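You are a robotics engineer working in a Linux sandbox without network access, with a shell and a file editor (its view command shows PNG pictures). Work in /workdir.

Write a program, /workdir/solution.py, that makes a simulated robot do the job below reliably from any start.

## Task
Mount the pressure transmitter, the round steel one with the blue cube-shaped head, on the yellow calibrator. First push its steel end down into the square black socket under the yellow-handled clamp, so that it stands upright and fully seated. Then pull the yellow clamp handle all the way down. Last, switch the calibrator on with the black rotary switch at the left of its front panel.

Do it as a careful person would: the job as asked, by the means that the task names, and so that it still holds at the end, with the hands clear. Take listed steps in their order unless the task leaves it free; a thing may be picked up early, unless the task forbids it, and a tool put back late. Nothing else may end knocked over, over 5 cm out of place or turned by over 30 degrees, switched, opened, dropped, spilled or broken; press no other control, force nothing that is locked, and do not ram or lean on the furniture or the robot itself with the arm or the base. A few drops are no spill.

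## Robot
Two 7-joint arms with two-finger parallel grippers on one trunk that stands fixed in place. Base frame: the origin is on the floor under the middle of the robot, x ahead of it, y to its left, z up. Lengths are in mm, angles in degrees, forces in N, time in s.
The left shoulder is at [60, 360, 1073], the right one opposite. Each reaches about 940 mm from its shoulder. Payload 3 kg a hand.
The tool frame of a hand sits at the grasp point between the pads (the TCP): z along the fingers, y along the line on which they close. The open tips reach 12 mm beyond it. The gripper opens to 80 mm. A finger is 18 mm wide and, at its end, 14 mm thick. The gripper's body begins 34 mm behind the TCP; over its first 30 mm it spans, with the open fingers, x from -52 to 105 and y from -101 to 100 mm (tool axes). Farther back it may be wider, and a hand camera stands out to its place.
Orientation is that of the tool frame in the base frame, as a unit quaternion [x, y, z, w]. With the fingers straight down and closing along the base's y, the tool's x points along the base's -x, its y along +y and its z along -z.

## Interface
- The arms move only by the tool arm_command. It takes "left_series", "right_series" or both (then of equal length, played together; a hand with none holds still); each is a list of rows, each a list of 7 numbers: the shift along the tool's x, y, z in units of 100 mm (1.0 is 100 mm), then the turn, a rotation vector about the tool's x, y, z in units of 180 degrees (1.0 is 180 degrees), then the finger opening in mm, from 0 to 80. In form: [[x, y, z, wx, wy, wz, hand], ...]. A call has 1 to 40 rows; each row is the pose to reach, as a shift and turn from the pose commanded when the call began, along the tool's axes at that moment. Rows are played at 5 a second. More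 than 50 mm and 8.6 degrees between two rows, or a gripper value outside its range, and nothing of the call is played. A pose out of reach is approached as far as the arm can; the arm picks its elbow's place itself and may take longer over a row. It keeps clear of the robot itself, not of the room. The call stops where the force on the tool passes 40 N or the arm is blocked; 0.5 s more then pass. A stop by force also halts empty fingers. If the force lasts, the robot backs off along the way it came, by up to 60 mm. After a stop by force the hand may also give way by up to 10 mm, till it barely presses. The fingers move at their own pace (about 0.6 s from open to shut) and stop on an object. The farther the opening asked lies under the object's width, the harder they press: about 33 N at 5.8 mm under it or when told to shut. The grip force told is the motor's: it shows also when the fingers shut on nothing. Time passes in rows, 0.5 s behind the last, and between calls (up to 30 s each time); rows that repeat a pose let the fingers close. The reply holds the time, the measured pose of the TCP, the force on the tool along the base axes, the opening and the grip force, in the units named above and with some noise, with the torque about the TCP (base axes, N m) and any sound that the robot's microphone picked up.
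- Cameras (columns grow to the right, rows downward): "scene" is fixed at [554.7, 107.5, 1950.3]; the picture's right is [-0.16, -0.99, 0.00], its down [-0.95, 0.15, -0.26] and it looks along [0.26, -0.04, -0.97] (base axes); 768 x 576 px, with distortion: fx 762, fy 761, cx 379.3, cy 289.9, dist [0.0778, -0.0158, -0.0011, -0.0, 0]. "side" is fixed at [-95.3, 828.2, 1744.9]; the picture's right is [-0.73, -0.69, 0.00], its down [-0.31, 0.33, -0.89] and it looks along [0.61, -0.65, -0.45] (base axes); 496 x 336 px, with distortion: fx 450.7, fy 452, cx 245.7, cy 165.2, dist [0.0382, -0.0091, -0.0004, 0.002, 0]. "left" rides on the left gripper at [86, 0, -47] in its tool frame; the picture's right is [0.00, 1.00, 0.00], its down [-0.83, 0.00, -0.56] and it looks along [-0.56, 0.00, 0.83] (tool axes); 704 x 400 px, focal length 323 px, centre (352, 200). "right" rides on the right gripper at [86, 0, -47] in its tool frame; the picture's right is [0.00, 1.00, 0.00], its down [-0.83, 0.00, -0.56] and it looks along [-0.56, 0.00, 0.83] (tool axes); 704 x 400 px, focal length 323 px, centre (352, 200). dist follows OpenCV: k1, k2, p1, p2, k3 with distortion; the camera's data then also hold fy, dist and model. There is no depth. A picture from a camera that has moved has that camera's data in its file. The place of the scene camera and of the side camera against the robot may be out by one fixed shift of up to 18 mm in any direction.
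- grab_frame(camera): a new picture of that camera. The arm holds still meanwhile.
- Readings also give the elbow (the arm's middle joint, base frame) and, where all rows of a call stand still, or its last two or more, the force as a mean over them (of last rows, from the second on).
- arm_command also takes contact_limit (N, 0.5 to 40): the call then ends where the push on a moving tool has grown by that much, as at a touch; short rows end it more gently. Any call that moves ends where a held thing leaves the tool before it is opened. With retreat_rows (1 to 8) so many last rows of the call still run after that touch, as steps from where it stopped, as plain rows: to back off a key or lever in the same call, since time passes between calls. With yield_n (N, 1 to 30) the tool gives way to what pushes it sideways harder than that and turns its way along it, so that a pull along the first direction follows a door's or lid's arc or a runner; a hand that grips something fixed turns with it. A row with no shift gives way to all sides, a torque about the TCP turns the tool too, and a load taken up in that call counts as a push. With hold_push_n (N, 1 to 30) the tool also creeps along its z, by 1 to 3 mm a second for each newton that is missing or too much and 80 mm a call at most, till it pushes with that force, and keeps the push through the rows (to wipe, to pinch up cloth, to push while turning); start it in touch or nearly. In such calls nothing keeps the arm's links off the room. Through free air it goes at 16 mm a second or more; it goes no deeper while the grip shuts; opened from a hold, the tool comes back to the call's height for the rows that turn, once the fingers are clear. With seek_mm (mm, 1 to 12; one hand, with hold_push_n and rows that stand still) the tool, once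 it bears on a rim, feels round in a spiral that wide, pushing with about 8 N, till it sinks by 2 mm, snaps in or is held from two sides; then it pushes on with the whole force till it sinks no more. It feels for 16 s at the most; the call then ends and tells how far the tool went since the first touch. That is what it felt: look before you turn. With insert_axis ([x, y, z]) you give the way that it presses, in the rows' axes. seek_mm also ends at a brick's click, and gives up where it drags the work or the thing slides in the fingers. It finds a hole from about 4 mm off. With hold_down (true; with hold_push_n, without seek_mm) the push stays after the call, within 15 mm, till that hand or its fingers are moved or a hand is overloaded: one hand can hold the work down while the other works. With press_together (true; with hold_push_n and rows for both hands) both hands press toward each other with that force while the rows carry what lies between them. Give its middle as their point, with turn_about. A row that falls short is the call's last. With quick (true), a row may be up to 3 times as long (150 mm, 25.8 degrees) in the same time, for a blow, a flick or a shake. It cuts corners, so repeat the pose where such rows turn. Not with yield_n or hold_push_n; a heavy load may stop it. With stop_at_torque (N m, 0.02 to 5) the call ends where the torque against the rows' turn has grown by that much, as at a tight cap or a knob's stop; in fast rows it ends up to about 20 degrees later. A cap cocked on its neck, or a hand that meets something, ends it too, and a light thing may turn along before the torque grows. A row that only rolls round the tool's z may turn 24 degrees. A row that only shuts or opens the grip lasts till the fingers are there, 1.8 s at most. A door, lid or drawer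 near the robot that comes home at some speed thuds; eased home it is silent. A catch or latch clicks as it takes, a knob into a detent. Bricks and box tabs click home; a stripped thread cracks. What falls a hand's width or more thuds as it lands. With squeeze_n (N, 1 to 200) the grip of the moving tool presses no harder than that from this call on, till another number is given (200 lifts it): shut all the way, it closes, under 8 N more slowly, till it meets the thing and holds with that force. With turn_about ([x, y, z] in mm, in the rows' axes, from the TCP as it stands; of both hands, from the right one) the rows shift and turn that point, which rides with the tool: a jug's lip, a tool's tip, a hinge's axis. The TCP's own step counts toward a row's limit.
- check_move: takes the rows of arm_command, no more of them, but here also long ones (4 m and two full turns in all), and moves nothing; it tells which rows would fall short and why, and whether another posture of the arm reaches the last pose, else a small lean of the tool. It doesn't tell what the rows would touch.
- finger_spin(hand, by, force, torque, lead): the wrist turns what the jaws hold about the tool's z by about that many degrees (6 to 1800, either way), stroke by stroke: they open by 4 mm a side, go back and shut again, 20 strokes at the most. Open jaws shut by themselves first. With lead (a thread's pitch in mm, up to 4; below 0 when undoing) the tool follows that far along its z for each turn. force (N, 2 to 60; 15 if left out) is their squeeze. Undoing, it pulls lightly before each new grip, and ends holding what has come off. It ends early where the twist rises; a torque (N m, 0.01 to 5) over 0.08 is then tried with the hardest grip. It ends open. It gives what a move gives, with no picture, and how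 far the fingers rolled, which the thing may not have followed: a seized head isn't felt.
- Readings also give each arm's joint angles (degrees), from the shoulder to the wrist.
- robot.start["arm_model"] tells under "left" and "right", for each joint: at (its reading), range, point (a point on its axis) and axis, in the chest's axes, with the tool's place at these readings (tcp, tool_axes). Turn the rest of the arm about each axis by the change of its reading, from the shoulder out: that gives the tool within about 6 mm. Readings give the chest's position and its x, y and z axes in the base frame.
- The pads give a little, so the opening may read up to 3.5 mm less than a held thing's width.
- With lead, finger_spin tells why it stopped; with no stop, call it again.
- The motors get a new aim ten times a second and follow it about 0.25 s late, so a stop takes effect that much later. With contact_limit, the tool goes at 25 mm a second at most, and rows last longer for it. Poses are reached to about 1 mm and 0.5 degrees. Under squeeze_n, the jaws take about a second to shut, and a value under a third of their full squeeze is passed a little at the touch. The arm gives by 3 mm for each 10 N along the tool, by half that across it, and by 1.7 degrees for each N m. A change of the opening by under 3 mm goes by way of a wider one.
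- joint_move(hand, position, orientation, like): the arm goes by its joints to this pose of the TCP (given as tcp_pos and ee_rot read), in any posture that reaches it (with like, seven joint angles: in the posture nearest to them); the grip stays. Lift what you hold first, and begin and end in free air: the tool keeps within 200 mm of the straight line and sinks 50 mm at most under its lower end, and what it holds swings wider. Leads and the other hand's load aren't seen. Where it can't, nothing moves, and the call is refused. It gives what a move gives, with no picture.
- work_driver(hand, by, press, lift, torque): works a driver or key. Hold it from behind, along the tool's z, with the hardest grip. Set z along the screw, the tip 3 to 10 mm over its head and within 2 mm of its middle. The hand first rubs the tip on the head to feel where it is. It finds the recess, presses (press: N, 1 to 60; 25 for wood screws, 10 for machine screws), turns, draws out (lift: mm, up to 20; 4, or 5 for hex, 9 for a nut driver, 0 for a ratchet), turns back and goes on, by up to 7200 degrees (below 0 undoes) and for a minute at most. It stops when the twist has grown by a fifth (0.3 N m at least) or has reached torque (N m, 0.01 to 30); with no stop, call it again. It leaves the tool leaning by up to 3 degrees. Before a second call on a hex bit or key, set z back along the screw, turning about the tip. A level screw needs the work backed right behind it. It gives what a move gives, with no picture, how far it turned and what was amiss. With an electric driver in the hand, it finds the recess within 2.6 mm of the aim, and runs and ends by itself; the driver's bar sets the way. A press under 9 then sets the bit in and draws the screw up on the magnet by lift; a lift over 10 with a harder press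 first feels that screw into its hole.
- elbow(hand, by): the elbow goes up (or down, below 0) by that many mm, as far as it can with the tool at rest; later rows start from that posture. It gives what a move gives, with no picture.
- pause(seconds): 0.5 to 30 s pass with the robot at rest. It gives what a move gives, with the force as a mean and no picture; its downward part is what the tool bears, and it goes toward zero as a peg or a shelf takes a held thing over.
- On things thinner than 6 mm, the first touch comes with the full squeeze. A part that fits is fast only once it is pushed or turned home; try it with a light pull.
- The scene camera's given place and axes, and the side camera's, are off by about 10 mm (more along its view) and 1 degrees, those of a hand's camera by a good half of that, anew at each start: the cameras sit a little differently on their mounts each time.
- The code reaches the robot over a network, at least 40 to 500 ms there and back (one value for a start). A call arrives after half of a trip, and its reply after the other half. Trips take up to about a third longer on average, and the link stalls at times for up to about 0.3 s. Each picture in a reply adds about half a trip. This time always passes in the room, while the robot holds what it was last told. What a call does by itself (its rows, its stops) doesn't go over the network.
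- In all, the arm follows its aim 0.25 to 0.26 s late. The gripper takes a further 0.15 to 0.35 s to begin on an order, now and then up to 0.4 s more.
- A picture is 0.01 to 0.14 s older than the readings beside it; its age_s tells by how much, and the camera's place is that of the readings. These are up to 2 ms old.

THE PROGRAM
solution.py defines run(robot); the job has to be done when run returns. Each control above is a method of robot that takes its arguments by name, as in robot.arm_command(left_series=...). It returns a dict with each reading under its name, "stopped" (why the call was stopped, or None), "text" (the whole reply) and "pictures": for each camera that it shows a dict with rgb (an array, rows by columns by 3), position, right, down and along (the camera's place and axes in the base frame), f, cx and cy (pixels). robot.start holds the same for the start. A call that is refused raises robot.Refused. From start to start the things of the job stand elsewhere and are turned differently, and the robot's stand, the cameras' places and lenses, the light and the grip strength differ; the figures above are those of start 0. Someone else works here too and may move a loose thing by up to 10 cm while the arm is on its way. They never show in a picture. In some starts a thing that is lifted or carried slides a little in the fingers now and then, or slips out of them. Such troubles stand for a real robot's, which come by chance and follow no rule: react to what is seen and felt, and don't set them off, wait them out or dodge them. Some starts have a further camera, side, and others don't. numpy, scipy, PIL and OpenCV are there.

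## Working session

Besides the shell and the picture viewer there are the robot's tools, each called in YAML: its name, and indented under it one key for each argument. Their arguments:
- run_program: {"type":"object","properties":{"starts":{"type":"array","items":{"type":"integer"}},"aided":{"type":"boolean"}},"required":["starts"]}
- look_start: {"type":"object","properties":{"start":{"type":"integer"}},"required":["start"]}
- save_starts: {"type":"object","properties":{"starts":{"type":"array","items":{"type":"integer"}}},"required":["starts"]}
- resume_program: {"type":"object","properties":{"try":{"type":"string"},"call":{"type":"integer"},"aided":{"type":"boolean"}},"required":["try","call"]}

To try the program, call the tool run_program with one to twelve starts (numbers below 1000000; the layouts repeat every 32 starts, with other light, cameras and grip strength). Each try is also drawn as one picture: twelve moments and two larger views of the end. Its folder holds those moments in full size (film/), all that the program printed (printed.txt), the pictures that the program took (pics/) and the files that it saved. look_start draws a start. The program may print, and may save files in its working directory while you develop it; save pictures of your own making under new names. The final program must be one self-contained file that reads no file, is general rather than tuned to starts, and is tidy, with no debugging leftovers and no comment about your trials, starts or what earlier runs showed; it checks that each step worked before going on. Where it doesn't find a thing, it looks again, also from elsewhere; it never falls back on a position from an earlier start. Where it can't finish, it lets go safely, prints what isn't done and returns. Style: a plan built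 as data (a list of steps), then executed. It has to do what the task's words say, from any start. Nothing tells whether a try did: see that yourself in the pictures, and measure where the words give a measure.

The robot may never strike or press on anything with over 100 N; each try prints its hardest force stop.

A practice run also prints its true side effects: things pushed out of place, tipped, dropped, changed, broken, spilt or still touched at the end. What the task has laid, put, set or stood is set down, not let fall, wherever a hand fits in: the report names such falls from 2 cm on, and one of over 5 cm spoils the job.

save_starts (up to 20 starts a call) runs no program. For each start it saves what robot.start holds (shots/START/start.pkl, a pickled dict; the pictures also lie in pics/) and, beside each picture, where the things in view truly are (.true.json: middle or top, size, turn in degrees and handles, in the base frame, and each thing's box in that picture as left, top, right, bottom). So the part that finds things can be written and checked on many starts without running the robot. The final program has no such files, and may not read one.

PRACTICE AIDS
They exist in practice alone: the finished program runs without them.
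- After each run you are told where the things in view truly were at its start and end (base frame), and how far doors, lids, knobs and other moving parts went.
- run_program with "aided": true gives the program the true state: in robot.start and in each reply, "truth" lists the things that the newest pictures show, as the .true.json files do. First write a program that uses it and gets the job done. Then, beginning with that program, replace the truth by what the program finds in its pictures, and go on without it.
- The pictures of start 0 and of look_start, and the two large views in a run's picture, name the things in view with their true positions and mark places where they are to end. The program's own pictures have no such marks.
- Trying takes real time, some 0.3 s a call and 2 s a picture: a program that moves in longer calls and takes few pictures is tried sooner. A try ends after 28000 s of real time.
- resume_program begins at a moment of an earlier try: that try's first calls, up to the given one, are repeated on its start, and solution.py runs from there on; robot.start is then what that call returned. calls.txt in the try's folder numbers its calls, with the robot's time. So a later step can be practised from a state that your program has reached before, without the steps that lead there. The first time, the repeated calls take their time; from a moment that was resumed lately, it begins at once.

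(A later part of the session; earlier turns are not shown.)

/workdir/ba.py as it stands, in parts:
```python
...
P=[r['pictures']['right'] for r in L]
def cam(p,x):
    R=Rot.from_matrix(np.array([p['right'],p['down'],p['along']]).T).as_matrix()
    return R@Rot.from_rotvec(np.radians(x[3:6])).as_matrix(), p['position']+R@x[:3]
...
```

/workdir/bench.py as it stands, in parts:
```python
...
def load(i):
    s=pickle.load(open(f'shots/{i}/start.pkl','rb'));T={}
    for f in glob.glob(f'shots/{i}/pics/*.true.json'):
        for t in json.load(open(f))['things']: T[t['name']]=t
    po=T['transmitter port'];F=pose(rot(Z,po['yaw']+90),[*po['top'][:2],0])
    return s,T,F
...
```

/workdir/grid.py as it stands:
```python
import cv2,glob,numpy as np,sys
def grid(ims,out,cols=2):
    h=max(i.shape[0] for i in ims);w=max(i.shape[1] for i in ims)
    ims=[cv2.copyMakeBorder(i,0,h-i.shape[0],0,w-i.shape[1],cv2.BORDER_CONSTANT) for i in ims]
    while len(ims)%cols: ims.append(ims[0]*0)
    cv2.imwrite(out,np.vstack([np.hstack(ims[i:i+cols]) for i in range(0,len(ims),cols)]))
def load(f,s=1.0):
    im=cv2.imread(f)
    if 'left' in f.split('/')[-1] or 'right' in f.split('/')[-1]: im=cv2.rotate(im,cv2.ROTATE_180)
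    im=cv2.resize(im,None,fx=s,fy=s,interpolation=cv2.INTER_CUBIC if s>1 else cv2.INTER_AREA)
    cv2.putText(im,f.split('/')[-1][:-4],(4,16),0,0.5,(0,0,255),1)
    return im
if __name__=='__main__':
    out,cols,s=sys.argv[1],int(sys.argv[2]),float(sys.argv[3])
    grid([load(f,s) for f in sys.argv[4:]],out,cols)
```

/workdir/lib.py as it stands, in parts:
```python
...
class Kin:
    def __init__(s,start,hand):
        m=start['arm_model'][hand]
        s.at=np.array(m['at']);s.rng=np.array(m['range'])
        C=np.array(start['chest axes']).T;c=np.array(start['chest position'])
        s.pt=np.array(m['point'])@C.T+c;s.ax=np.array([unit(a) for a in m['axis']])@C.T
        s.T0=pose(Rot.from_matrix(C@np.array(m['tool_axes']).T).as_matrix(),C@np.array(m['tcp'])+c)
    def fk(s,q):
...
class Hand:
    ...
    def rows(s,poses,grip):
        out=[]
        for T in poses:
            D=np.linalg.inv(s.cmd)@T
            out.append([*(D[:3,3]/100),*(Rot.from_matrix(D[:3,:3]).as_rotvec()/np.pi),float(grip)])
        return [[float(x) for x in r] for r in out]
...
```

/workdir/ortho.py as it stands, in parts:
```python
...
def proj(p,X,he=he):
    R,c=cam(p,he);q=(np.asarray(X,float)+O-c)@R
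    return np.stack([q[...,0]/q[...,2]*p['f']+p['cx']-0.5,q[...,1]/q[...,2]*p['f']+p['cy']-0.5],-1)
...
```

```bash
cd /workdir && python3 - <<'E'
from ortho import *
P3=[r['pictures']['right'] for r in pickle.load(open('runs/003_start31/log.pkl','rb'))]
def box(lo,hi):
    s=np.array([[a,b,d] for a in(0,1) for b in(0,1) for d in(0,1)]);V=np.where(s,hi,lo).astype(float)
    return [(V[i],V[j]) for i in range(8) for j in range(i) if (s[i]!=s[j]).sum()==1]
B=[((134,197,850),(335,443,988)),((140,-105,858),(335,105,1000)),((134,104,856),(160,115,1002)),((-42,215,850),(108,415,862)),((67,314,862),(93,366,966)),((62,-385,850),(240,-205,962)),((57,-26,862),(83,26,1016))]
ims=[]
for p in (P3[0],P3[1],P3[3],P[5],P[4],P[8]):
    s=1.4;im=cv2.resize(p['rgb'][::-1,::-1,::-1].copy(),None,fx=s,fy=s,interpolation=cv2.INTER_CUBIC)
    R,c=cam(p,he)
    for b in B:
        for a,b in box(*b):
            t=np.linspace(0,1,30)[:,None];X=a+(b-a)*t;X=X[((X+O-c)@R)[:,2]>30]
            if len(X)<2: continue
            m=(np.array([703,399])-proj(p,X)+.5)*s-.5
            cv2.polylines(im,[(m*16).astype(np.int32)],False,(0,0,255),1,cv2.LINE_AA,4)
    ims.append(im)
grid(ims,'work/a.png',2)
E
```

```text
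(no output)
```

View /workdir/work/a.png

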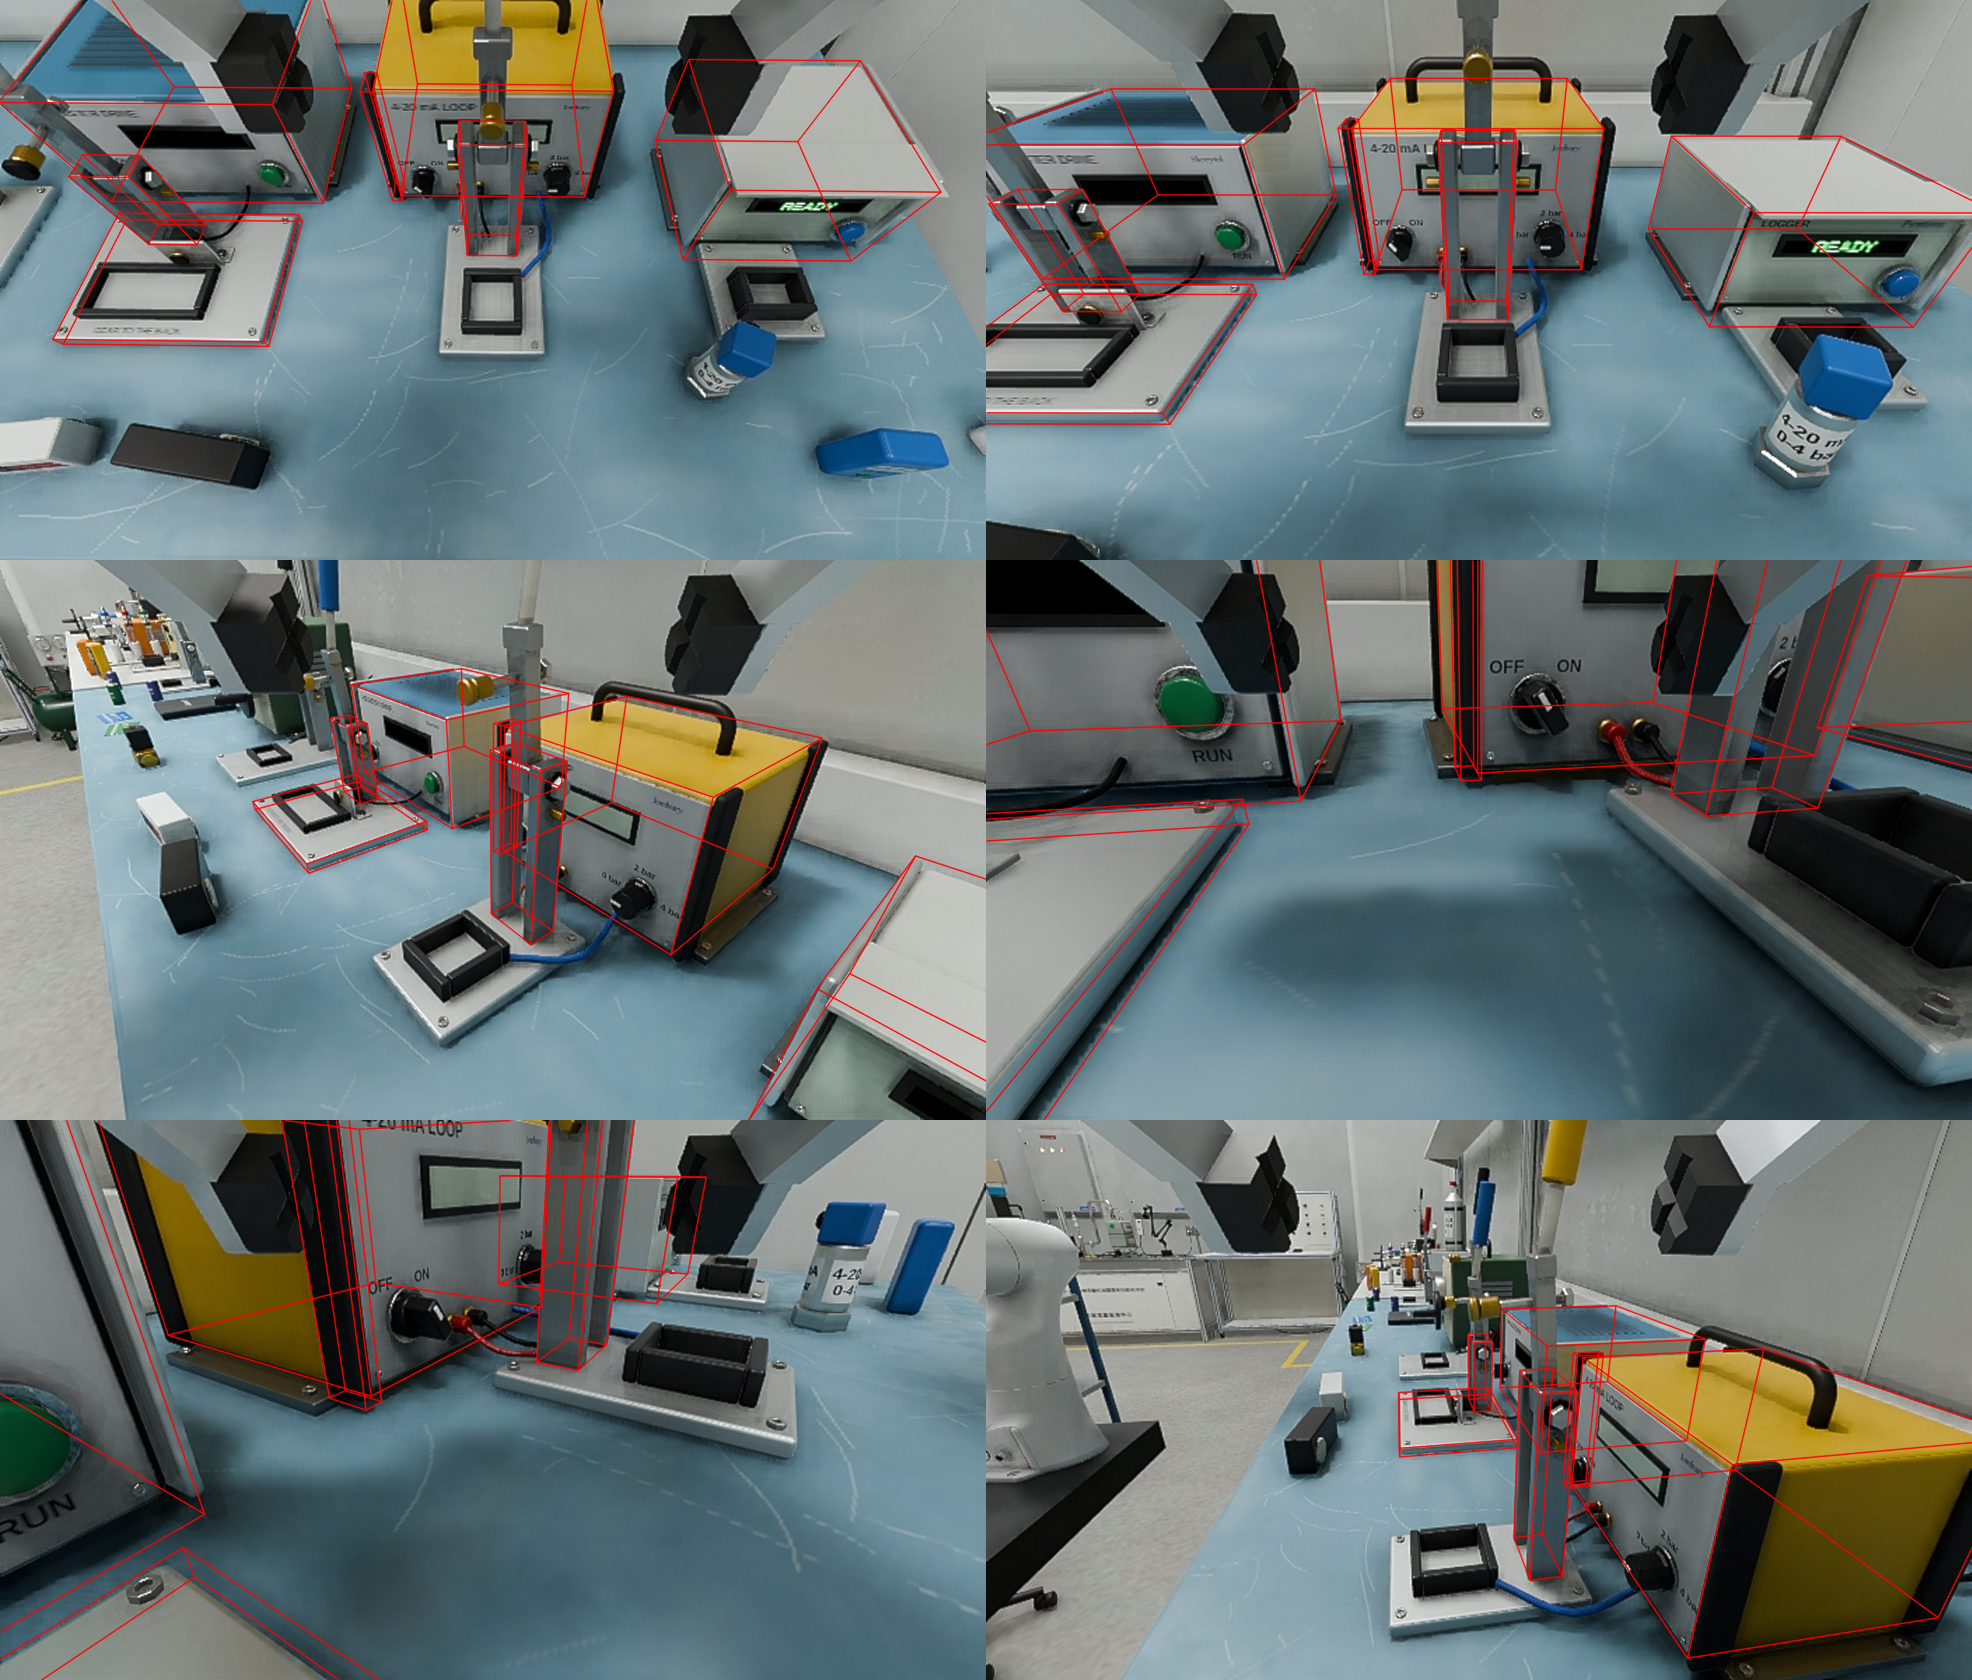

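```bash
cd /workdir && cat > core.py <<'E'
import numpy as np
from scipy.spatial.transform import Rotation, Slerp
UP=np.array([0.,0.,1.])
def unit(v):
    v=np.asarray(v,float); return v/np.linalg.norm(v,axis=-1,keepdims=True)
def turn(axis,deg): return Rotation.from_rotvec(unit(axis)*np.radians(deg)).as_matrix()
def pose(R=np.eye(3),p=(0,0,0)):
    T=np.eye(4);T[:3,:3]=R;T[:3,3]=p;return T
def shifted(T,d): return pose(T[:3,:3],T[:3,3]+d)
def place(T,P): return np.asarray(P,float)@np.swapaxes(T[...,:3,:3],-1,-2)+(T[...,None,:3,3] if T.ndim>2 else T[:3,3])
def attitude(heading,pitch,roll=0):
    return turn(UP,heading)@turn((0,1,0),-pitch)@np.diag([-1.,1,-1])@turn(UP,roll)
def between(A,B,mm=25,deg=6):
    rv=Rotation.from_matrix(A[:3,:3].T@B[:3,:3]).as_rotvec();d=B[:3,3]-A[:3,3]
    n=max(1,int(np.ceil(max(np.linalg.norm(d)/mm,np.degrees(np.linalg.norm(rv))/deg))))
    return [pose(A[:3,:3]@Rotation.from_rotvec(rv*k/n).as_matrix(),A[:3,3]+d*k/n) for k in range(1,n+1)]
def polyline(poses,mm=25,deg=6):
    return [T for A,B in zip(poses,poses[1:]) for T in between(A,B,mm,deg)]

def shell(lo,hi,r,step):
    ax=[np.linspace(a+r,b-r,int(np.ceil((b-a-2*r)/step))+1) for a,b in zip(lo,hi)]
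    g=np.stack(np.meshgrid(*ax,indexing='ij'),-1).reshape(-1,3)
    g=g[np.any([(g[:,k]==ax[k][0])|(g[:,k]==ax[k][-1]) for k in range(3)],axis=0)]
    return np.c_[g,np.full(len(g),r)]
HAND=np.vstack([shell((-20,-101,-108),(20,101,-35),7,16),shell((-52,-18,-82),(-28,18,-46),3,15),
  [[x,y,z,8] for x,z in((90,-57),(98,-69),(86,-76),(78,-66)) for y in(-7,7)],[[30+12*k,0,-95+5*k,6] for k in range(5)],
  [[0,0,-95,33],[0,0,-135,48],[0,0,-170,46],[0,0,-210,48],[0,0,-250,48],[-48,-48,-128,20],[-30,-65,-128,18],[-65,-30,-128,18],[0,60,-120,12],[0,88,-112,12]]])
def finger(w,side):
    a=np.vstack([shell((-9,w/2,-9),(9,w/2+14,12),2,10),shell((-10.5,w/2+8,-35),(10.5,w/2+24,-22),2,12),shell((-10,w/2+8,-22),(10,w/2+19,-9),2,12)])
    return a*[1,side,1,1]
def gripper(w): return np.vstack([HAND,finger(w,1),finger(w,-1)])
FIXED={'bench':((-225,-460,-850),(450,2000,0)),'plate':((-50,-49,0),(97,49,12)),'socket':((-32,-28,0),(32,28,30)),
'posts':((57,-26,0),(83,26,166)),'bolts':((59,-37,125),(81,37,164)),'case':((140,-105,0),(345,105,150)),
'guardL':((135,104,0),(165,116,153)),'guardR':((135,-116,0),(165,-104,153)),'carry':((225,-75,0),(255,75,200)),
'dial':((114,-83,35),(140,-53,65)),'plug':((118,8,22),(140,40,36)),
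'drive':((133,195,0),(335,443,139)),'run':((122,222,22),(140,258,58)),'rplate':((-42,215,0),(108,415,12)),'rnest':((-20,255,0),(70,405,30)),'rspin':((25,255,0),(75,330,60)),
'rclamp':((62,303,0),(105,377,120)),'rlever':((20,326,100),(108,354,325)),
'cclamp':((30,550,0),(125,640,370)),'coil':((20,660,0),(340,950,230)),
'logger':((60,-390,0),(240,-203,115)),'lnest':((-35,-330,0),(70,-225,42)),
'wall':((-300,-900,0),(500,-450,1500)),'back':((380,-900,0),(700,2000,1500)),'shelf':((120,-450,600),(450,2000,1500))}
OPEN={'lever':((52,-12,140),(96,12,372)),'pad':((13,-10,205),(92,10,232))}
SHUT={'lever':((-150,-12,140),(80,12,195)),'tr':((-23,-23,0),(23,23,180))}
def gaps(P,env):
    b=np.array(list(env.values()),np.float32)
    q=np.abs(P[...,None,:].astype(np.float32)-b.mean(1))-(b[:,1]-b[:,0])/2
    return np.sqrt((np.maximum(q,0)**2).sum(-1))+np.minimum(q.max(-1),0)
def clear(T,S,env):
    d=(gaps(place(T,S[:,:3]),env)-S[:,3:]);d=d.reshape(-1,len(env)).min(0);k=d.argmin()
    return float(d[k]),list(env)[k]

class Chain:
    def __init__(s,start,side):
        m=start['arm_model'][side]
        C=np.array(start['chest axes']).T;c=np.array(start['chest position'])
        s.at=np.array(m['at']);s.lo,s.hi=np.array(m['range']).T
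        s.pt=np.array(m['point'])@C.T+c;s.ax=unit(np.array(m['axis'])@C.T)
        s.tool=pose(Rotation.from_matrix(C@np.array(m['tool_axes']).T).as_matrix(),C@np.array(m['tcp'])+c)
        s.K=np.array([np.cross(np.eye(3),a) for a in s.ax])
    def fk(s,q):
        a=np.radians(q-s.at)[...,None,None]
        Rs=np.eye(3)+np.sin(a)*s.K+(1-np.cos(a))*(s.K@s.K)
        R=np.broadcast_to(np.eye(3),(len(q),3,3));t=np.zeros((len(q),3));P=[];A=[]
        for i in range(7):
            P.append(R@s.pt[i]+t);A.append(R@s.ax[i])
            R=R@Rs[:,i];t=P[-1]-R@s.pt[i]
        T=np.tile(np.eye(4),(len(q),1,1));T[:,:3,:3]=R;T[:,:3,3]=t
        return T@s.tool,np.stack(P,1),np.stack(A,1)
    def ik(s,T,q,steps=40,ease=0.0):
        q=np.array(q,float);mid=(s.lo+s.hi)/2;half=(s.hi-s.lo)/2
        for k in range(steps+1):
            F,P,A=s.fk(q)
            e=np.c_[T[:,:3,3]-F[:,:3,3],300*Rotation.from_matrix(T[:,:3,:3]@F[:,:3,:3].transpose(0,2,1)).as_rotvec()]
            if k==steps: return q,np.linalg.norm(e,axis=1)<1.5
            J=np.concatenate([np.cross(A,F[:,None,:3,3]-P),300*A],2)
            G=J@np.linalg.inv(J.transpose(0,2,1)@J+40*np.eye(6))
            dq=np.degrees((G@e[...,None])[...,0])
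            if ease and k<steps-5:
                x=(q-mid)/half
                pull=-ease*(x**3*4+x*np.array([.3,0,1.5,0,.3,0,.3]))
                dq+=pull-(G@(J.transpose(0,2,1)@pull[...,None]))[...,0]
            dq*=np.minimum(1,20/np.maximum(np.abs(dq).max(1,keepdims=True),1e-9))
            q=np.clip(q+dq,s.lo+1,s.hi-1)
    def seeds(s,T):
        out=[]
        d=T[:,:3,3]-s.pt[0];az=np.degrees(np.arctan2(d[:,1],d[:,0]))*s.ax[0][2]
        for q5 in (0,-80,80):
            for q7 in (-150,-45,60):
                out.append(np.c_[az,np.tile([25,0,85,q5,60,q7],(len(T),1))])
        return np.stack(out,1)
    def postures(s,T):
        q=s.seeds(T);n=q.shape[1]
        q,ok=s.ik(np.repeat(T,n,0),q.reshape(-1,7),45,6.0)
        return q.reshape(-1,n,7),ok.reshape(-1,n)
    def slack(s,q): return np.minimum(q-s.lo,s.hi-q).min(-1)
    def links(s,q):
        _,P,A=s.fk(q);t=np.linspace(0,1,6)[:,None,None]
        bulge=P[:,4]+70*A[:,5]
        C=np.concatenate([P[:,0]+t*(P[:,2]-P[:,0]),P[:,3]+t*(P[:,4]-P[:,3]),[bulge,bulge+.25*(P[:,3]-P[:,4]),bulge+.45*(P[:,3]-P[:,4])]]).transpose(1,0,2)
        return C,np.array([70]*6+[75,65,60,55,55,55,58,45,40])
E
cat > sw_search.py <<'E'
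from core import *
from scipy.optimize import minimize
env={**FIXED,**SHUT}
def evalu(a,w,side,depth=127,full=False):
    R=attitude(*a)
    if w==0: tipc=np.array([[x,y,12] for x in(-9,9) for y in(-14,14)],float);fa=np.vstack([finger(0,1),finger(0,-1)]);S=np.vstack([HAND,fa[fa[:,2]<-9]])
    else:
        tipc=np.array([[x,side*y,12] for x in(-9,9) for y in(w/2,w/2+14)],float);me=finger(w,side);S=np.vstack([HAND,me[me[:,2]<-9],finger(w,-side)])
    # tip volume inside the bar's slab, seen along u
    g=np.stack(np.meshgrid(np.linspace(-9,9,19),np.linspace(tipc[:,1].min(),tipc[:,1].max(),15),np.linspace(-9,12,22)),-1).reshape(-1,3)@R.T
    du=depth-g[:,0].max();g=g[g[:,0]+du>=117]
    T=[]
    for phi in(-35,35):
        b=np.array([0,-np.sin(np.radians(phi)),np.cos(np.radians(phi))]);n=np.array([0,np.cos(np.radians(phi)),np.sin(np.radians(phi))])
        if phi==-35: k=np.argmin(g@np.array([0,.82,.57]));ref=g[k];p=np.array([0,75+13,45+4])-ref
        else: p=np.array([0,75,45])+7*b+2*n-ref
        p[0]=du;T.append(pose(R,p))
    c=clear(np.array(T),S,env)
    return c if full else -c[0]
if __name__=='__main__':
  rng=np.random.default_rng(0)
  for w,side in ((0,0),(40,1),(40,-1),(80,1),(80,-1)):
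    A=np.c_[rng.uniform(-80,15,1500),rng.uniform(15,92,1500),rng.uniform(-180,180,1500)]
    v=np.array([evalu(a,w,side) for a in A]);out=[]
    for a in A[np.argsort(v)[:14]]:
        r=minimize(evalu,a,args=(w,side),method='Nelder-Mead',options=dict(xatol=.5,fatol=.05,initial_simplex=a+np.r_[np.zeros((1,3)),5*np.eye(3)],maxfev=120))
        if not any(np.abs(r.x-o[1]).max()<8 for o in out): out.append((r.fun,r.x))
    print('w',w,side)
    for f,x in sorted(out,key=lambda o:o[0])[:6]: print('   ',round(-f,1),x.round(),evalu(x,w,side,full=True)[1])
E
time python3 sw_search.py
```

```text
w 0 0
    9.6 [-65.  39. 105.] rplate
    8.5 [-45.  43. -71.] case
    8.3 [-28.  56.  39.] plate
    4.9 [-45.  36. 113.] bolts
    4.7 [-18.  47. 114.] bench
    3.4 [-18.  54.  49.] socket
w 40 1
    10.0 [-56.  77. -42.] bench
    9.2 [-59.  29. 112.] bolts
    8.8 [-47.  65. -76.] bolts
    5.6 [-47.  16. 125.] case
    4.5 [-39.  17. 129.] bolts
    3.0 [ -22.   78. -173.] posts
w 40 -1
    10.5 [-68.  52. 100.] case
    9.9 [-56.  75. 137.] drive
    9.3 [-51.  33. -67.] case
    8.5 [-59.  69. 121.] guardL
    8.2 [-34.  37. -65.] bolts
    8.1 [ -48.   69. -158.] plate
w 80 1
    16.2 [-48.  75. -75.] case
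    12.2 [ -11.   77. -137.] bolts
    12.1 [ -17.   86. -145.] posts
    11.4 [   1.   54. -128.] posts
    6.4 [-26.  29. 151.] bolts
    6.1 [-62.  54.  -9.] tr
w 80 -1
    16.8 [-6. 72. 48.] posts
    14.1 [-58.  67. 104.] bolts
    13.7 [-32.  79. 107.] bench
    11.5 [-6. 60. 52.] tr
    6.5 [-26.  29. -29.] bolts
real	0m22.197s
user	0m21.431s
sys	0m0.642s
```

```bash
cd /workdir && cat > reach.py <<'E'
from core import *
from bench import load
env={**FIXED,**SHUT};env.pop('bench')
ATT=[(80,1,-48,75,-75),(80,-1,-6,72,48),(80,-1,-58,67,104),(80,-1,-32,79,107),(80,1,-11,77,-137),(80,1,-17,86,-145),(80,1,1,54,-128),(80,-1,-6,60,52),(0,0,-28,56,39),(0,0,-45,43,-71),(0,0,-65,39,105)]
seen=set()
for i in range(32):
    s,T,F=load(i);F[2,3]=850
    key=tuple(F[:2,3])
    if key in seen: continue
    seen.add(key)
    for side in('left','right'):
        c=Chain(s,side)
        P=np.array([F@pose(attitude(*a[2:]),np.array([122,82,53])-attitude(*a[2:])@[0,a[1]*47,8]) for a in ATT])
        q,ok=c.postures(P);o=[]
        for k in range(len(ATT)):
            best=None
            for qq in q[k][ok[k]]:
                C,r=c.links(qq[None]);d=(gaps(place(np.linalg.inv(F),C[0]),env)-r[:,None]).min()
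                sc=(min(c.slack(qq),qq[3]-27,d),round(c.slack(qq)),round(qq[3]),round(d))
                if best is None or sc>best: best=sc
            o.append('%3d/%3d/%3d'%best[1:] if best else '     -     ')
        print('%2d'%i,side[0],' '.join(o))
E
time python3 reach.py
```

```text
 0 l   6/ 51/ 47  40/ 68/ 73  18/ 58/ 45  40/ 62/ 46  41/ 71/ 68  39/ 73/ 68  39/ 56/ 37  39/ 65/ 47  33/ 72/ 10  34/ 67/  1  40/ 67/-28
 0 r      -           -           -           -           -           -           -           -           -           -           -     
 2 l      -       26/111/ 77  10/ 99/ 25   6/110/ 63  39/111/ 57  26/114/ 54  65/105/ 68  42/106/ 59  31/100/ 35  34/101/ 58  36/109/-40
 2 r      -           -           -           -           -           -           -           -           -           -           -     
 3 l      -       29/102/ 78   8/102/ 61  12/101/ 58  47/103/ 65  33/106/ 59  63/ 97/ 64  47/ 98/ 58  32/ 90/ 44  33/ 97/ 67  38/101/-36
 3 r      -           -           -           -           -           -           -           -           -           -           -     
 5 l  21/ 36/ 65  14/ 44/ 46      -        4/ 26/ 28  10/ 24/ 54      -           -       18/ 32/ 48  22/ 42/ 19      -           -     
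 5 r      -           -           -           -           -           -           -           -           -           -           -     
 8 l  38/ 57/ 71  40/ 65/ 85  22/ 68/  1   1/ 62/-21  36/ 63/ 67  13/ 67/ 43  40/ 60/ 65  39/ 63/ 57  27/ 65/ 25  39/ 63/ 47  31/ 53/ -7
 8 r  42/ 69/ 58  14/ 80/ 16  38/ 55/ 50  49/ 83/ 12  12/ 88/  2  40/ 78/  8  30/ 87/-25  29/ 84/ 24  17/ 84/ 46  42/ 68/ 38  20/ 26/ 20
 9 l      -       29/103/ 81  19/ 88/ 28   3/101/ 61  37/102/ 56  24/106/ 51  62/ 97/ 73  46/ 98/ 63  33/ 91/ 33  35/ 96/ 70  42/100/-36
 9 r      -           -           -           -           -           -           -           -           -           -           -     
12 l      -           -           -           -           -           -           -           -           -           -           -     
12 r  57/ 93/ 73   5/ 88/ 55  56/ 86/101  56/ 98/ 15  21/ 96/-14  31/ 97/ 24  18/ 72/ 97  34/ 84/ 43  27/ 98/ 20  53/ 92/ 54  52/ 77/ 85
19 l   2/123/ 77  21/125/ 69  20/115/ 35      -       24/126/ 45  13/129/ 46  56/118/ 84  36/120/ 65  20/117/ 25  44/114/ 47   2/ 96/-23
19 r      -           -           -           -           -           -           -           -           -           -           -     
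20 l      -           -           -           -           -           -           -           -           -           -           -     
20 r  59/ 95/ 72   6/ 94/-16  57/ 90/102  48/100/ 16  13/ 98/-13  24/ 99/ 28  19/ 75/ 92  29/ 87/ 50  30/ 98/ 16  55/ 95/ 55  54/ 81/ 86
22 l      -       24/119/ 73  14/108/ 28      -       31/119/ 50  20/122/ 49  62/112/ 74  39/114/ 61  25/109/ 29  40/108/ 49  34/116/-42
22 r      -           -           -           -           -           -           -           -           -           -           -     
27 l      -           -           -           -           -           -           -           -           -           -           -     
27 r  36/ 61/ 69  15/ 70/ 14  27/ 42/ 61  44/ 75/ 12  10/ 80/  3  34/ 70/  9  32/ 77/-24  24/ 72/ 44  17/ 76/ 45  36/ 56/ 38      -     
28 l  18/151/ 77      -       16/147/ 89      -        3/154/ 28      -       31/143/ 78  12/144/ 60  12/149/ 11  34/140/ 33   1/131/-12
28 r      -           -           -           -           -           -           -           -           -           -           -     
29 l  32/ 50/ 75  35/ 53/ 82  19/ 56/ 11   9/ 33/ 46  33/ 49/ 69   6/ 56/ 34  33/ 50/ 58  31/ 57/ 39  31/ 57/ 26  32/ 51/ 46      -     
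29 r      -        5/ 62/  1      -       35/ 58/  9  30/ 57/-19  27/ 52/  5  36/ 56/-43  16/ 58/ -6  12/ 57/ 14      -           -     
real	0m1.668s
user	0m1.570s
sys	0m0.148s
```

```bash
cd /workdir && cat > xarm.py <<'E'
import numpy as np,pickle
from core import *
np.set_printoptions(suppress=True,precision=1,linewidth=200)
def truth(r):
    t=r['truth']
    if isinstance(t,dict): t=t['things']
    return {x['name']:x for x in t}
class Arm:
    def __init__(s,robot,side,rig):
        s.r=robot;s.n=side;s.last=robot.start;s.cmd=s.meas();s.grip=s.last[side+'_gripper_width'];s.rig=rig;s.inv=np.linalg.inv(rig);s.log=[]
        if 'arm_model' in robot.start: s.chain=Chain(robot.start,side)
    def meas(s): return pose(Rotation.from_quat(s.last[s.n+'_ee_rot']).as_matrix(),s.last[s.n+'_tcp_pos'])
    def q(s): return np.array(s.last[s.n+'_joint angles'])
    def say(s,tag,T=None):
        M=s.inv@s.meas();R=s.inv[:3,:3]
        e='' if T is None else f"err {M[:3,3]-T[:3,3]} {np.degrees(Rotation.from_matrix(M[:3,:3]@T[:3,:3].T).as_rotvec())}"
        extra=[l for l in s.last['text'].split('\n') if not l.startswith(('left_','right_','chest','time'))and 'joints allow' not in l]
        print(tag,'t',s.last['time'],'p',M[:3,3],e,'F',R@s.last[s.n+'_ft_force'],'M',(R@s.last[s.n+'_ft_torque']).round(2).tolist(),'w',s.last[s.n+'_gripper_width'],s.last[s.n+'_finger_force'],'q',s.q().round().astype(int),extra)
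    def play(s,poses,grip=None,tag='',**kw):
        if grip is not None: s.grip=grip
        for i in range(0,len(poses),40):
            ch=[s.rig@T for T in poses[i:i+40]];rows=[]
            for T in ch:
                D=np.linalg.inv(s.cmd)@T
                rows.append([float(x) for x in(*(D[:3,3]/100),*(Rotation.from_matrix(D[:3,:3]).as_rotvec()/np.pi),min(80,s.grip))])
            s.last=s.r.arm_command(**{s.n+'_series':rows},**kw)
            if s.last['stopped'] or 'out of reach' in s.last['text']:
                s.cmd=s.meas();s.say(tag,poses[-1]);return False
            s.cmd=ch[-1]
        s.say(tag,poses[-1]);return True
    def here(s): return s.inv@s.cmd
    def go(s,*Ts,mm=35,deg=7,hold=1,**kw):
        P=polyline([s.here(),*Ts],mm,deg);return s.play(P+[P[-1]]*hold,**kw)
    def jump(s,T,like=None):
        W=s.rig@T
        if like is None:
            q,ok=s.chain.postures(W[None]);q=q[ok];like=q[np.argmax(s.chain.slack(q))]
        s.last=s.r.joint_move(hand=s.n,position=W[:3,3].tolist(),orientation=Rotation.from_matrix(W[:3,:3]).as_quat().tolist(),like=[float(x) for x in like])
        s.cmd=W;s.say('jump like %s'%np.round(like),T)
    def snap(s,cam=None):
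        r=s.r.grab_frame(camera=cam or s.n);s.log.append((s.last,s.cmd,r));return r
def rig_of(T):
    po=T['transmitter port'];return pose(turn(UP,po['yaw']+90),[*po['top'][:2],850])
E
cat > solution.py <<'E'
import sys; sys.path.insert(0,'/workdir')
from xarm import *
def run(robot):
    T=truth(robot.start);rig=rig_of(T)
    a=Arm(robot,'right',rig);l=Arm(robot,'left',rig)
    l.go(l.inv@pose(attitude(0,0),[350,450,1380]))
    t=T['pressure transmitter'];c=place(a.inv,t['centre']);hd=(t['yaw']-T['transmitter port']['yaw']-90)%180-90
    print(c,hd)
    G=pose(attitude(hd,25),[c[0],c[1],84])
    a.jump(shifted(G,[0,0,200]))
    a.go(shifted(G,-70*G[:3,2]),grip=60);a.snap()
    a.go(G,mm=15);a.snap()
    a.go(G,grip=0,hold=5);a.snap()
    a.go(shifted(G,[0,0,38]),mm=12,hold=3);a.snap()
    I=pose(attitude(0,25),[0,0,96])
    a.go(shifted(I,[-60,0,26]),shifted(I,[0,0,26]),mm=20,hold=3);a.snap()
    a.go(shifted(I,[0,0,8]),mm=3,contact_limit=6);a.snap()
    for d in ([0,8,0],[0,-8,0],[9,0,0],[-9,0,0]):
        for k in (.25,.5,.75,1):
            a.go(shifted(I,k*np.array(d)+[0,0,8]),mm=1,hold=3,tag=str(k*np.array(d)))
        a.snap()
        a.go(shifted(I,[0,0,8]),mm=2,hold=2,tag='back')
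    a.go(shifted(I,[0,0,-8]),mm=2,contact_limit=12,tag='seat');a.snap()
    a.go(a.here(),grip=60,hold=5);a.snap()
    a.go(shifted(a.here(),-80*I[:3,2]));r=a.snap();print(truth(r))
    pickle.dump(a.log,open('log.pkl','wb'))
E
```

```text
(no output)
```

run_program:
  starts: [31]
  aided: true

```text
start 31: the program ran to its end; ended at 64 s after 44 calls; force stops 0; side effects: none; picture: runs/006_start31/film.png
truly, at the start (base frame, mm): pressure transmitter middle [630.0, -368.0, 898.0], turned 65.0 degrees; transmitter port top [700.0, -170.0, 862.0], turned -90.0 degrees; transmitter clamp middle [770.0, -170.0, 1100.0], turned to 85.0 degrees (shut 0.0, open 85.0); loop calibrator power switch middle [829.0, -95.0, 895.0], turned to -0.0 degrees (shut 0.0, open 70.0); register clamp head middle [743.0, 170.0, 1020.0], slid to -0.0 (shut 0.0, open 9.0); register clamp middle [780.0, 170.0, 1050.0], turned to 85.0 degrees (shut 0.0, open 85.0)
truly, at the end (base frame, mm): pressure transmitter middle [703.0, -169.0, 910.0], turned 89.0 degrees; transmitter port top [700.0, -170.0, 862.0], turned -90.0 degrees; transmitter clamp middle [770.0, -170.0, 1100.0], turned to 85.0 degrees (shut 0.0, open 85.0); loop calibrator power switch middle [829.0, -95.0, 895.0], turned to -0.0 degrees (shut 0.0, open 70.0); transmitter clamp head middle [736.0, -170.0, 1070.0], slid to -0.0 (shut 0.0, open 9.0); loop pressure dial middle [827.0, -238.0, 900.0], turned to -0.0 degrees (shut 0.0, open 180.0); meter register middle [557.0, 70.0, 873.0], turned -98.0 degrees; register run button middle [834.0, 65.0, 900.0], slid to -0.0 (shut 0.0, open 4.0); data logger middle [560.0, -470.0, 890.0], turned -95.0 degrees; register drive spindle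 middle [742.0, 140.0, 884.0], slid to 0.0 (shut -1.0, open 17.0); register clamp head middle [743.0, 170.0, 1020.0], slid to -0.0 (shut 0.0, open 9.0); register clamp middle [780.0, 170.0, 1050.0], turned to 85.0 degrees (shut 0.0, open 85.0); gas card drawer middle [715.0, -350.0, 708.0], slid to 0.0 (shut 0.0, open 420.0); logger read button middle [774.0, -530.0, 890.0], slid to -0.0 (shut 0.0, open 4.0); meter register middle [562.0, 220.0, 873.0], turned -84.0 degrees
truly, parts that move: transmitter clamp turns from 0 (shut) to 85 (open) degrees: 85 at the start, 85 to 85 on the way, 85 at the end; loop calibrator power switch turns from 0 (shut) to 70 (open) degrees: -0 at the start, -0 to -0 on the way, -0 at the end; register clamp head slides from 0 (shut) to 9 (open) mm: -0 at the start, -0 to -0 on the way, -0 at the end; register clamp turns from 0 (shut) to 85 (open) degrees: 85 at the start, 85 to 85 on the way, 85 at the end; transmitter clamp head slides from 0 (shut) to 9 (open) mm: -0 at the start, -0 to -0 on the way, -0 at the end; logger read button slides from 0 (shut) to 4 (open) mm: -0 at the start, -0 to -0 on the way, -0 at the end; loop pressure dial turns from 0 (shut) to 180 (open) degrees: -0 at the start, -0 to -0 on the way, -0 at the end; gas card drawer slides from 0 (shut) to 420 (open) mm: 0 at the start, 0 to 0 on the way, 0 at the end
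: [700.0, -170.0, 862.0], 'size': [41.0, 49.0], 'yaw': -90.0}, 'transmitter clamp': {'name': 'transmitter clamp', 'centre': [770.0, -170.0, 1100.0], 'handles': [[776.0, -170.0, 1184.0]], 'moves': 'turns', 'axis': [0.0, 1.0, 0.0], 'pivot': [770.0, -170.0, 1003.0], 'now': 85.0, 'shut_open': [0.0, 85.0]}, 'loop calibrator power switch': {'name': 'loop calibrator power switch', 'centre': [829.0, -95.0, 895.0], 'handles': [[823.0, -95.0, 895.0]], 'moves': 'turns', 'axis': [1.0, 0.0, 0.0], 'pivot': [840.0, -95.0, 895.0], 'now': -0.0, 'shut_open': [0.0, 70.0]}, 'transmitter clamp head': {'name': 'transmitter clamp head', 'centre': [736.0, -170.0, 1070.0], 'moves': 'slides', 'axis': [1.0, 0.0, 0.09], 'now': -0.0, 'shut_open': [0.0, 9.0]}, 'loop pressure dial': {'name': 'loop pressure dial', 'centre': [827.0, -238.0, 900.0], 'handles': [[823.0, -238.0, 900.0]], 'moves': 'turns', 'axis': [1.0, 0.0, 0.0], 'pivot': [840.0, -238.0, 900.0], 'now': -0.0, 'shut_open': [0.0, 180.0]}, 'meter register': {'name': 'meter register', 'centre': [562.0, 220.0, 873.0], 'size': [100.0, 36.0, 46.0], 'yaw': -84.0, 'tilt': 0, 'foot_top_z': [850.0, 896.0]}, 'register run button': {'name': 'register run button', 'centre': [834.0, 65.0, 900.0], 'handles': [[827.0, 65.0, 900.0]], 'moves': 'slides', 'axis': [1.0, 0.0, 0.0], 'now': -0.0, 'shut_open': [0.0, 4.0]}, 'data logger': {'name': 'data logger', 'centre': [560.0, -470.0, 890.0], 'size': [44.0, 24.0, 80.0], 'yaw': -95.0, 'tilt': 0, 'foot_top_z': [850.0, 930.0]}, 'register drive spindle': {'name': 'register drive spindle', 'centre': [742.0, 140.0, 884.0], 'moves': 'slides', 'axis': [-1.0, 0.0, 0.0], 'now': 0.0, 'shut_open': [-1.0, 17.0]}, 'register clamp head': {'name': 'register clamp head', 'centre': [743.0, 170.0, 1020.0], 'moves': 'slides', 'axis':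 [1.0, 0.0, 0.09], 'now': -0.0, 'shut_open': [0.0, 9.0]}, 'register clamp': {'name': 'register clamp', 'centre': [780.0, 170.0, 1050.0], 'handles': [[786.0, 170.0, 1134.0]], 'moves': 'turns', 'axis': [0.0, 1.0, 0.0], 'pivot': [780.0, 170.0, 953.0], 'now': 85.0, 'shut_open': [0.0, 85.0]}, 'gas card drawer': {'name': 'gas card drawer', 'centre': [715.0, -350.0, 708.0], 'handles': [[470.0, -350.0, 750.0]], 'moves': 'slides', 'axis': [-1.0, 0.0, 0.0], 'now': 0.0, 'shut_open': [0.0, 420.0]}, 'logger read button': {'name': 'logger read button', 'centre': [774.0, -530.0, 890.0], 'handles': [[767.0, -530.0, 890.0]], 'moves': 'slides', 'axis': [1.0, 0.0, 0.0], 'now': -0.0, 'shut_open': [0.0, 4.0]}}
```

```bash
cd /workdir && d=$(ls -d runs/* | tail -1); cat $d/printed.txt | cut -c1-330; python3 grid.py work/a.png 3 0.9 $(ls $d/pics/*right.png | tail -n +2)
```

```text
 t 3.0 p [-349.   619.3  528.4] err [ 1.  -0.7 -1.6] [0. 0. 0.] F [ 0.  -0.5 -0.3] M [-0.03, -0.02, -0.01] w 79.9 0.1 q [ 15 -38 -16 106 -11 111  -2] []
[ -70. -198.   48.] -25.0
jump like [ -3.  -9.   4. 127. -16.  41.  36.] t 5.6 p [ -69.7 -198.1  283.9] err [ 0.3 -0.1 -0.1] [0.  0.  0.3] F [ 0.6 -0.5 -0.3] M [-0.02, 0.0, -0.02] w 80.2 0.0 q [ -4  -9   5 127 -15  40  36] []
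 t 7.2 p [ -96.6 -182.9  150.4] err [0.2 2.6 3. ] [0.  0.  0.3] F [ 0.1  0.5 -0.1] M [-0.01, 0.0, -0.01] w 60.1 0.0 q [ -6  -2   7 140 -28  22  50] []
 t 9.1 p [ -67.6 -197.2   84.2] err [2.4 0.8 0.2] [-0.1  0.1  0.3] F [ 0.4  0.6 -0.5] M [0.03, 0.03, -0.02] w 60.1 0.1 q [ -7  10   4 135 -40  15  59] []
 t 11.7 p [ -67.7 -197.3   84.3] err [2.3 0.7 0.3] [-0.1  0.1  0.3] F [-0.8 -0.3  0. ] M [-0.04, 0.01, -0.01] w 30.1 23.3 q [ -7  10   4 135 -40  15  59] []
 t 13.9 p [ -69.4 -197.8  121.3] err [ 0.6  0.2 -0.7] [0.  0.  0.3] F [-0.4 -0.2 -3.3] M [0.04, -0.01, 0.02] w 30.1 23.5 q [ -8   5   6 136 -33  19  52] []
 t 17.9 p [ -0.9  -0.9 121.9] err [-0.9 -0.9 -0.1] [-0.1 -0.2 -0. ] F [ 1.1  0.6 -2. ] M [-0.02, -0.03, -0.02] w 30.1 23.5 q [  2  19  15 117 -30  23  40] []
 t 19.6 p [  0.2  -0.5 116.3] err [ 0.2 -0.5 12.3] [-0.2 -0.4  0.1] F [-0.4  0.5  0.1] M [-0.05, 0.03, -0.02] w 30.1 23.2 q [  2  20  14 117 -31  22  41] ["stopped in row 5 (right hand): the force on the tool changed by as much as was asked; the commanded pose now lies on the row's line, as far along as the tool got"]
[0. 2. 0.] t 23.6 p [ -0.5   1.  103.6] err [-0.5 -1.  -0.4] [ 0.1  0.3 -0.1] F [-0.1 -2.2 -2.5] M [-0.19, -0.01, 0.03] w 30.1 22.5 q [  3  21  14 116 -31  22  41] []
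[0. 4. 0.] t 25.2 p [ -0.5   1.3 103.2] err [-0.5 -2.7 -0.8] [-0.2  0.4 -0.2] F [-0.7 -4.  -0.8] M [-0.31, 0.02, 0.0] w 30.1 23.3 q [  3  21  14 116 -31  22  42] []
[0. 6. 0.] t 26.8 p [  0.1   2.2 103.3] err [ 0.1 -3.8 -0.7] [-0.8  0.8 -0.3] F [-0.7 -7.6 -1.7] M [-0.56, 0.12, 0.06] w 30.2 22.7 q [  3  22  14 116 -32  23  42] []
[0 8 0] t 28.4 p [  0.1   2.9 103.5] err [ 0.1 -5.1 -0.5] [-0.9  0.5 -0.2] F [ -0.8 -10.2  -0.8] M [-0.65, 0.02, 0.05] w 30.2 23.0 q [  4  21  13 116 -32  23  42] []
back t 30.4 p [ -0.3   0.8 103.4] err [-0.3  0.8 -0.6] [0.3 0.3 0.1] F [-0.8  0.5 -2.2] M [-0.02, 0.0, 0.0] w 29.7 22.9 q [  2  21  14 116 -30  21  41] []
[ 0. -2.  0.] t 32.0 p [ -0.5  -0.8 104.3] err [-0.5  1.2  0.3] [0.3 0.4 0.1] F [ 0.  -0.5 -1.7] M [0.01, 0.01, 0.0] w 29.7 23.5 q [  2  21  14 117 -30  21  41] []
[ 0. -4.  0.] t 33.6 p [ -0.8  -1.9 104.2] err [-0.8  2.1  0.2] [0.9 0.2 0.1] F [ 0.6  3.4 -1.6] M [0.24, -0.06, 0.0] w 29.7 23.0 q [  2  21  14 117 -30  21  40] []
[ 0. -6.  0.] t 35.2 p [ -0.7  -2.6 104.3] err [-0.7  3.4  0.3] [1.2 0.4 0. ] F [-0.6  7.  -1.5] M [0.42, 0.03, 0.0] w 29.7 23.7 q [  1  21  15 117 -29  20  40] []
[ 0 -8  0] t 36.8 p [ -0.7  -3.3 104.7] err [-0.7  4.7  0.7] [1.5 0.3 0.2] F [-0.1  8.7 -1. ] M [0.57, 0.04, -0.03] w 29.7 23.4 q [  1  21  15 117 -29  20  39] []
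back t 38.8 p [  0.5  -0.6 103. ] err [ 0.5 -0.6 -1. ] [0.3 0.4 0.1] F [-0.4 -0.4 -1.8] M [0.0, -0.03, -0.03] w 29.7 23.4 q [  2  21  14 116 -30  21  41] []
[2.2 0.  0. ] t 40.6 p [  2.5  -0.2 102.9] err [ 0.2 -0.2 -1.1] [0.3 0.4 0.1] F [ 0.6  0.7 -1.9] M [-0.01, 0.0, 0.02] w 29.7 22.6 q [  2  22  14 116 -30  21  41] []
[4.5 0.  0. ] t 42.4 p [  3.8   0.  103.9] err [-0.7  0.  -0.1] [0.2 0.3 0. ] F [-0.1 -1.1 -1.5] M [-0.04, 0.01, -0.02] w 29.7 22.9 q [  2  22  14 116 -30  22  40] []
[6.8 0.  0. ] t 44.2 p [  5.6   0.3 103.4] err [-1.1  0.3 -0.6] [0.1 0.3 0. ] F [ 0.3 -1.9 -1.7] M [-0.11, 0.02, 0.01] w 29.7 23.2 q [  3  22  14 115 -30  22  41] []
[9 0 0] t 46.0 p [  7.6   0.2 102.9] err [-1.4  0.2 -1.1] [0.1 0.6 0. ] F [-1.1 -1.9 -3.5] M [-0.14, 0.11, 0.02] w 29.7 22.9 q [  2  22  14 115 -30  22  40] []
back t 48.2 p [ -1.    0.8 103.8] err [-1.   0.8 -0.2] [-0.   0.3 -0. ] F [ 0.6 -3.1 -2.4] M [-0.19, -0.04, 0.0] w 29.7 22.8 q [  3  21  14 117 -31  22  41] []
[-2.2  0.   0. ] t 50.0 p [ -2.2   0.5 103.5] err [ 0.   0.5 -0.5] [0.2 0.  0. ] F [ 2.9 -1.9 -0.8] M [-0.03, -0.17, -0.01] w 29.7 23.0 q [  3  21  13 117 -31  21  42] []
[-4.5  0.   0. ] t 51.8 p [ -4.1   0.  104.1] err [0.4 0.  0.1] [ 0.3 -0.1  0.1] F [ 3.1  0.8 -2.7] M [0.01, -0.23, 0.03] w 29.7 22.9 q [  3  21  14 118 -31  20  41] []
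[-6.8  0.   0. ] t 53.6 p [ -6.6   0.3 104.1] err [0.1 0.3 0.1] [ 0.2 -0.1  0. ] F [ 4.2  0.2 -1.1] M [-0.06, -0.2, 0.03] w 29.7 22.9 q [  3  20  13 118 -31  20  42] []
[-9  0  0] t 55.5 p [ -7.6   0.5 103.7] err [ 1.4  0.5 -0.3] [ 0.2 -0.1  0. ] F [ 3.5 -0.1 -1.5] M [-0.05, -0.25, -0.01] w 29.7 23.0 q [  3  20  13 118 -31  20  42] []
back t 57.6 p [ -1.    0.3 103.5] err [-1.   0.3 -0.5] [ 0.1  0.4 -0.1] F [-0.2 -1.5 -2.3] M [-0.09, 0.03, -0.02] w 29.7 23.0 q [  3  21  14 117 -30  21  41] []
seat t 59.8 p [ 0.2  0.7 97.8] err [0.2 0.7 9.8] [ 0.   0.4 -0.1] F [-0.7  0.2  0.5] M [-0.08, 0.09, 0.02] w 29.7 22.8 q [  3  22  13 116 -31  21  42] ["stopped in row 8 (right hand): the force on the tool changed by as much as was asked; the commanded pose now lies on the row's line, as far along as the tool got"]
 t 62.3 p [ 0.1  0.7 97.8] err [-0.1  0.   0. ] [0. 0. 0.] F [-0.2  0.1  0.6] M [0.02, 0.04, -0.02] w 59.9 0.0 q [  3  22  13 116 -31  21  42] []
 t 63.9 p [-36.4   1.2 168.3] err [-2.8  0.5 -2. ] [-0.  -0.1  0. ] F [ 0.4 -1.1  0. ] M [-0.02, -0.02, 0.0] w 59.9 0.0 q [  1  10  17 122 -23  26  36] []
{'pressure transmitter': {'name': 'pressure transmitter', 'centre': [703.0, -169.0, 910.0], 'size': [40.0, 40.0, 96.0], 'yaw': 89.0, 'tilt': 0, 'foot_top_z': [862.0, 958.0]}, 'transmitter port': {'name': 'transmitter port', 'top': [700.0, -170.0, 862.0], 'size': [41.0, 49.0], 'yaw': -90.0}, 'transmitter clamp': {'name': 'transmi
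```

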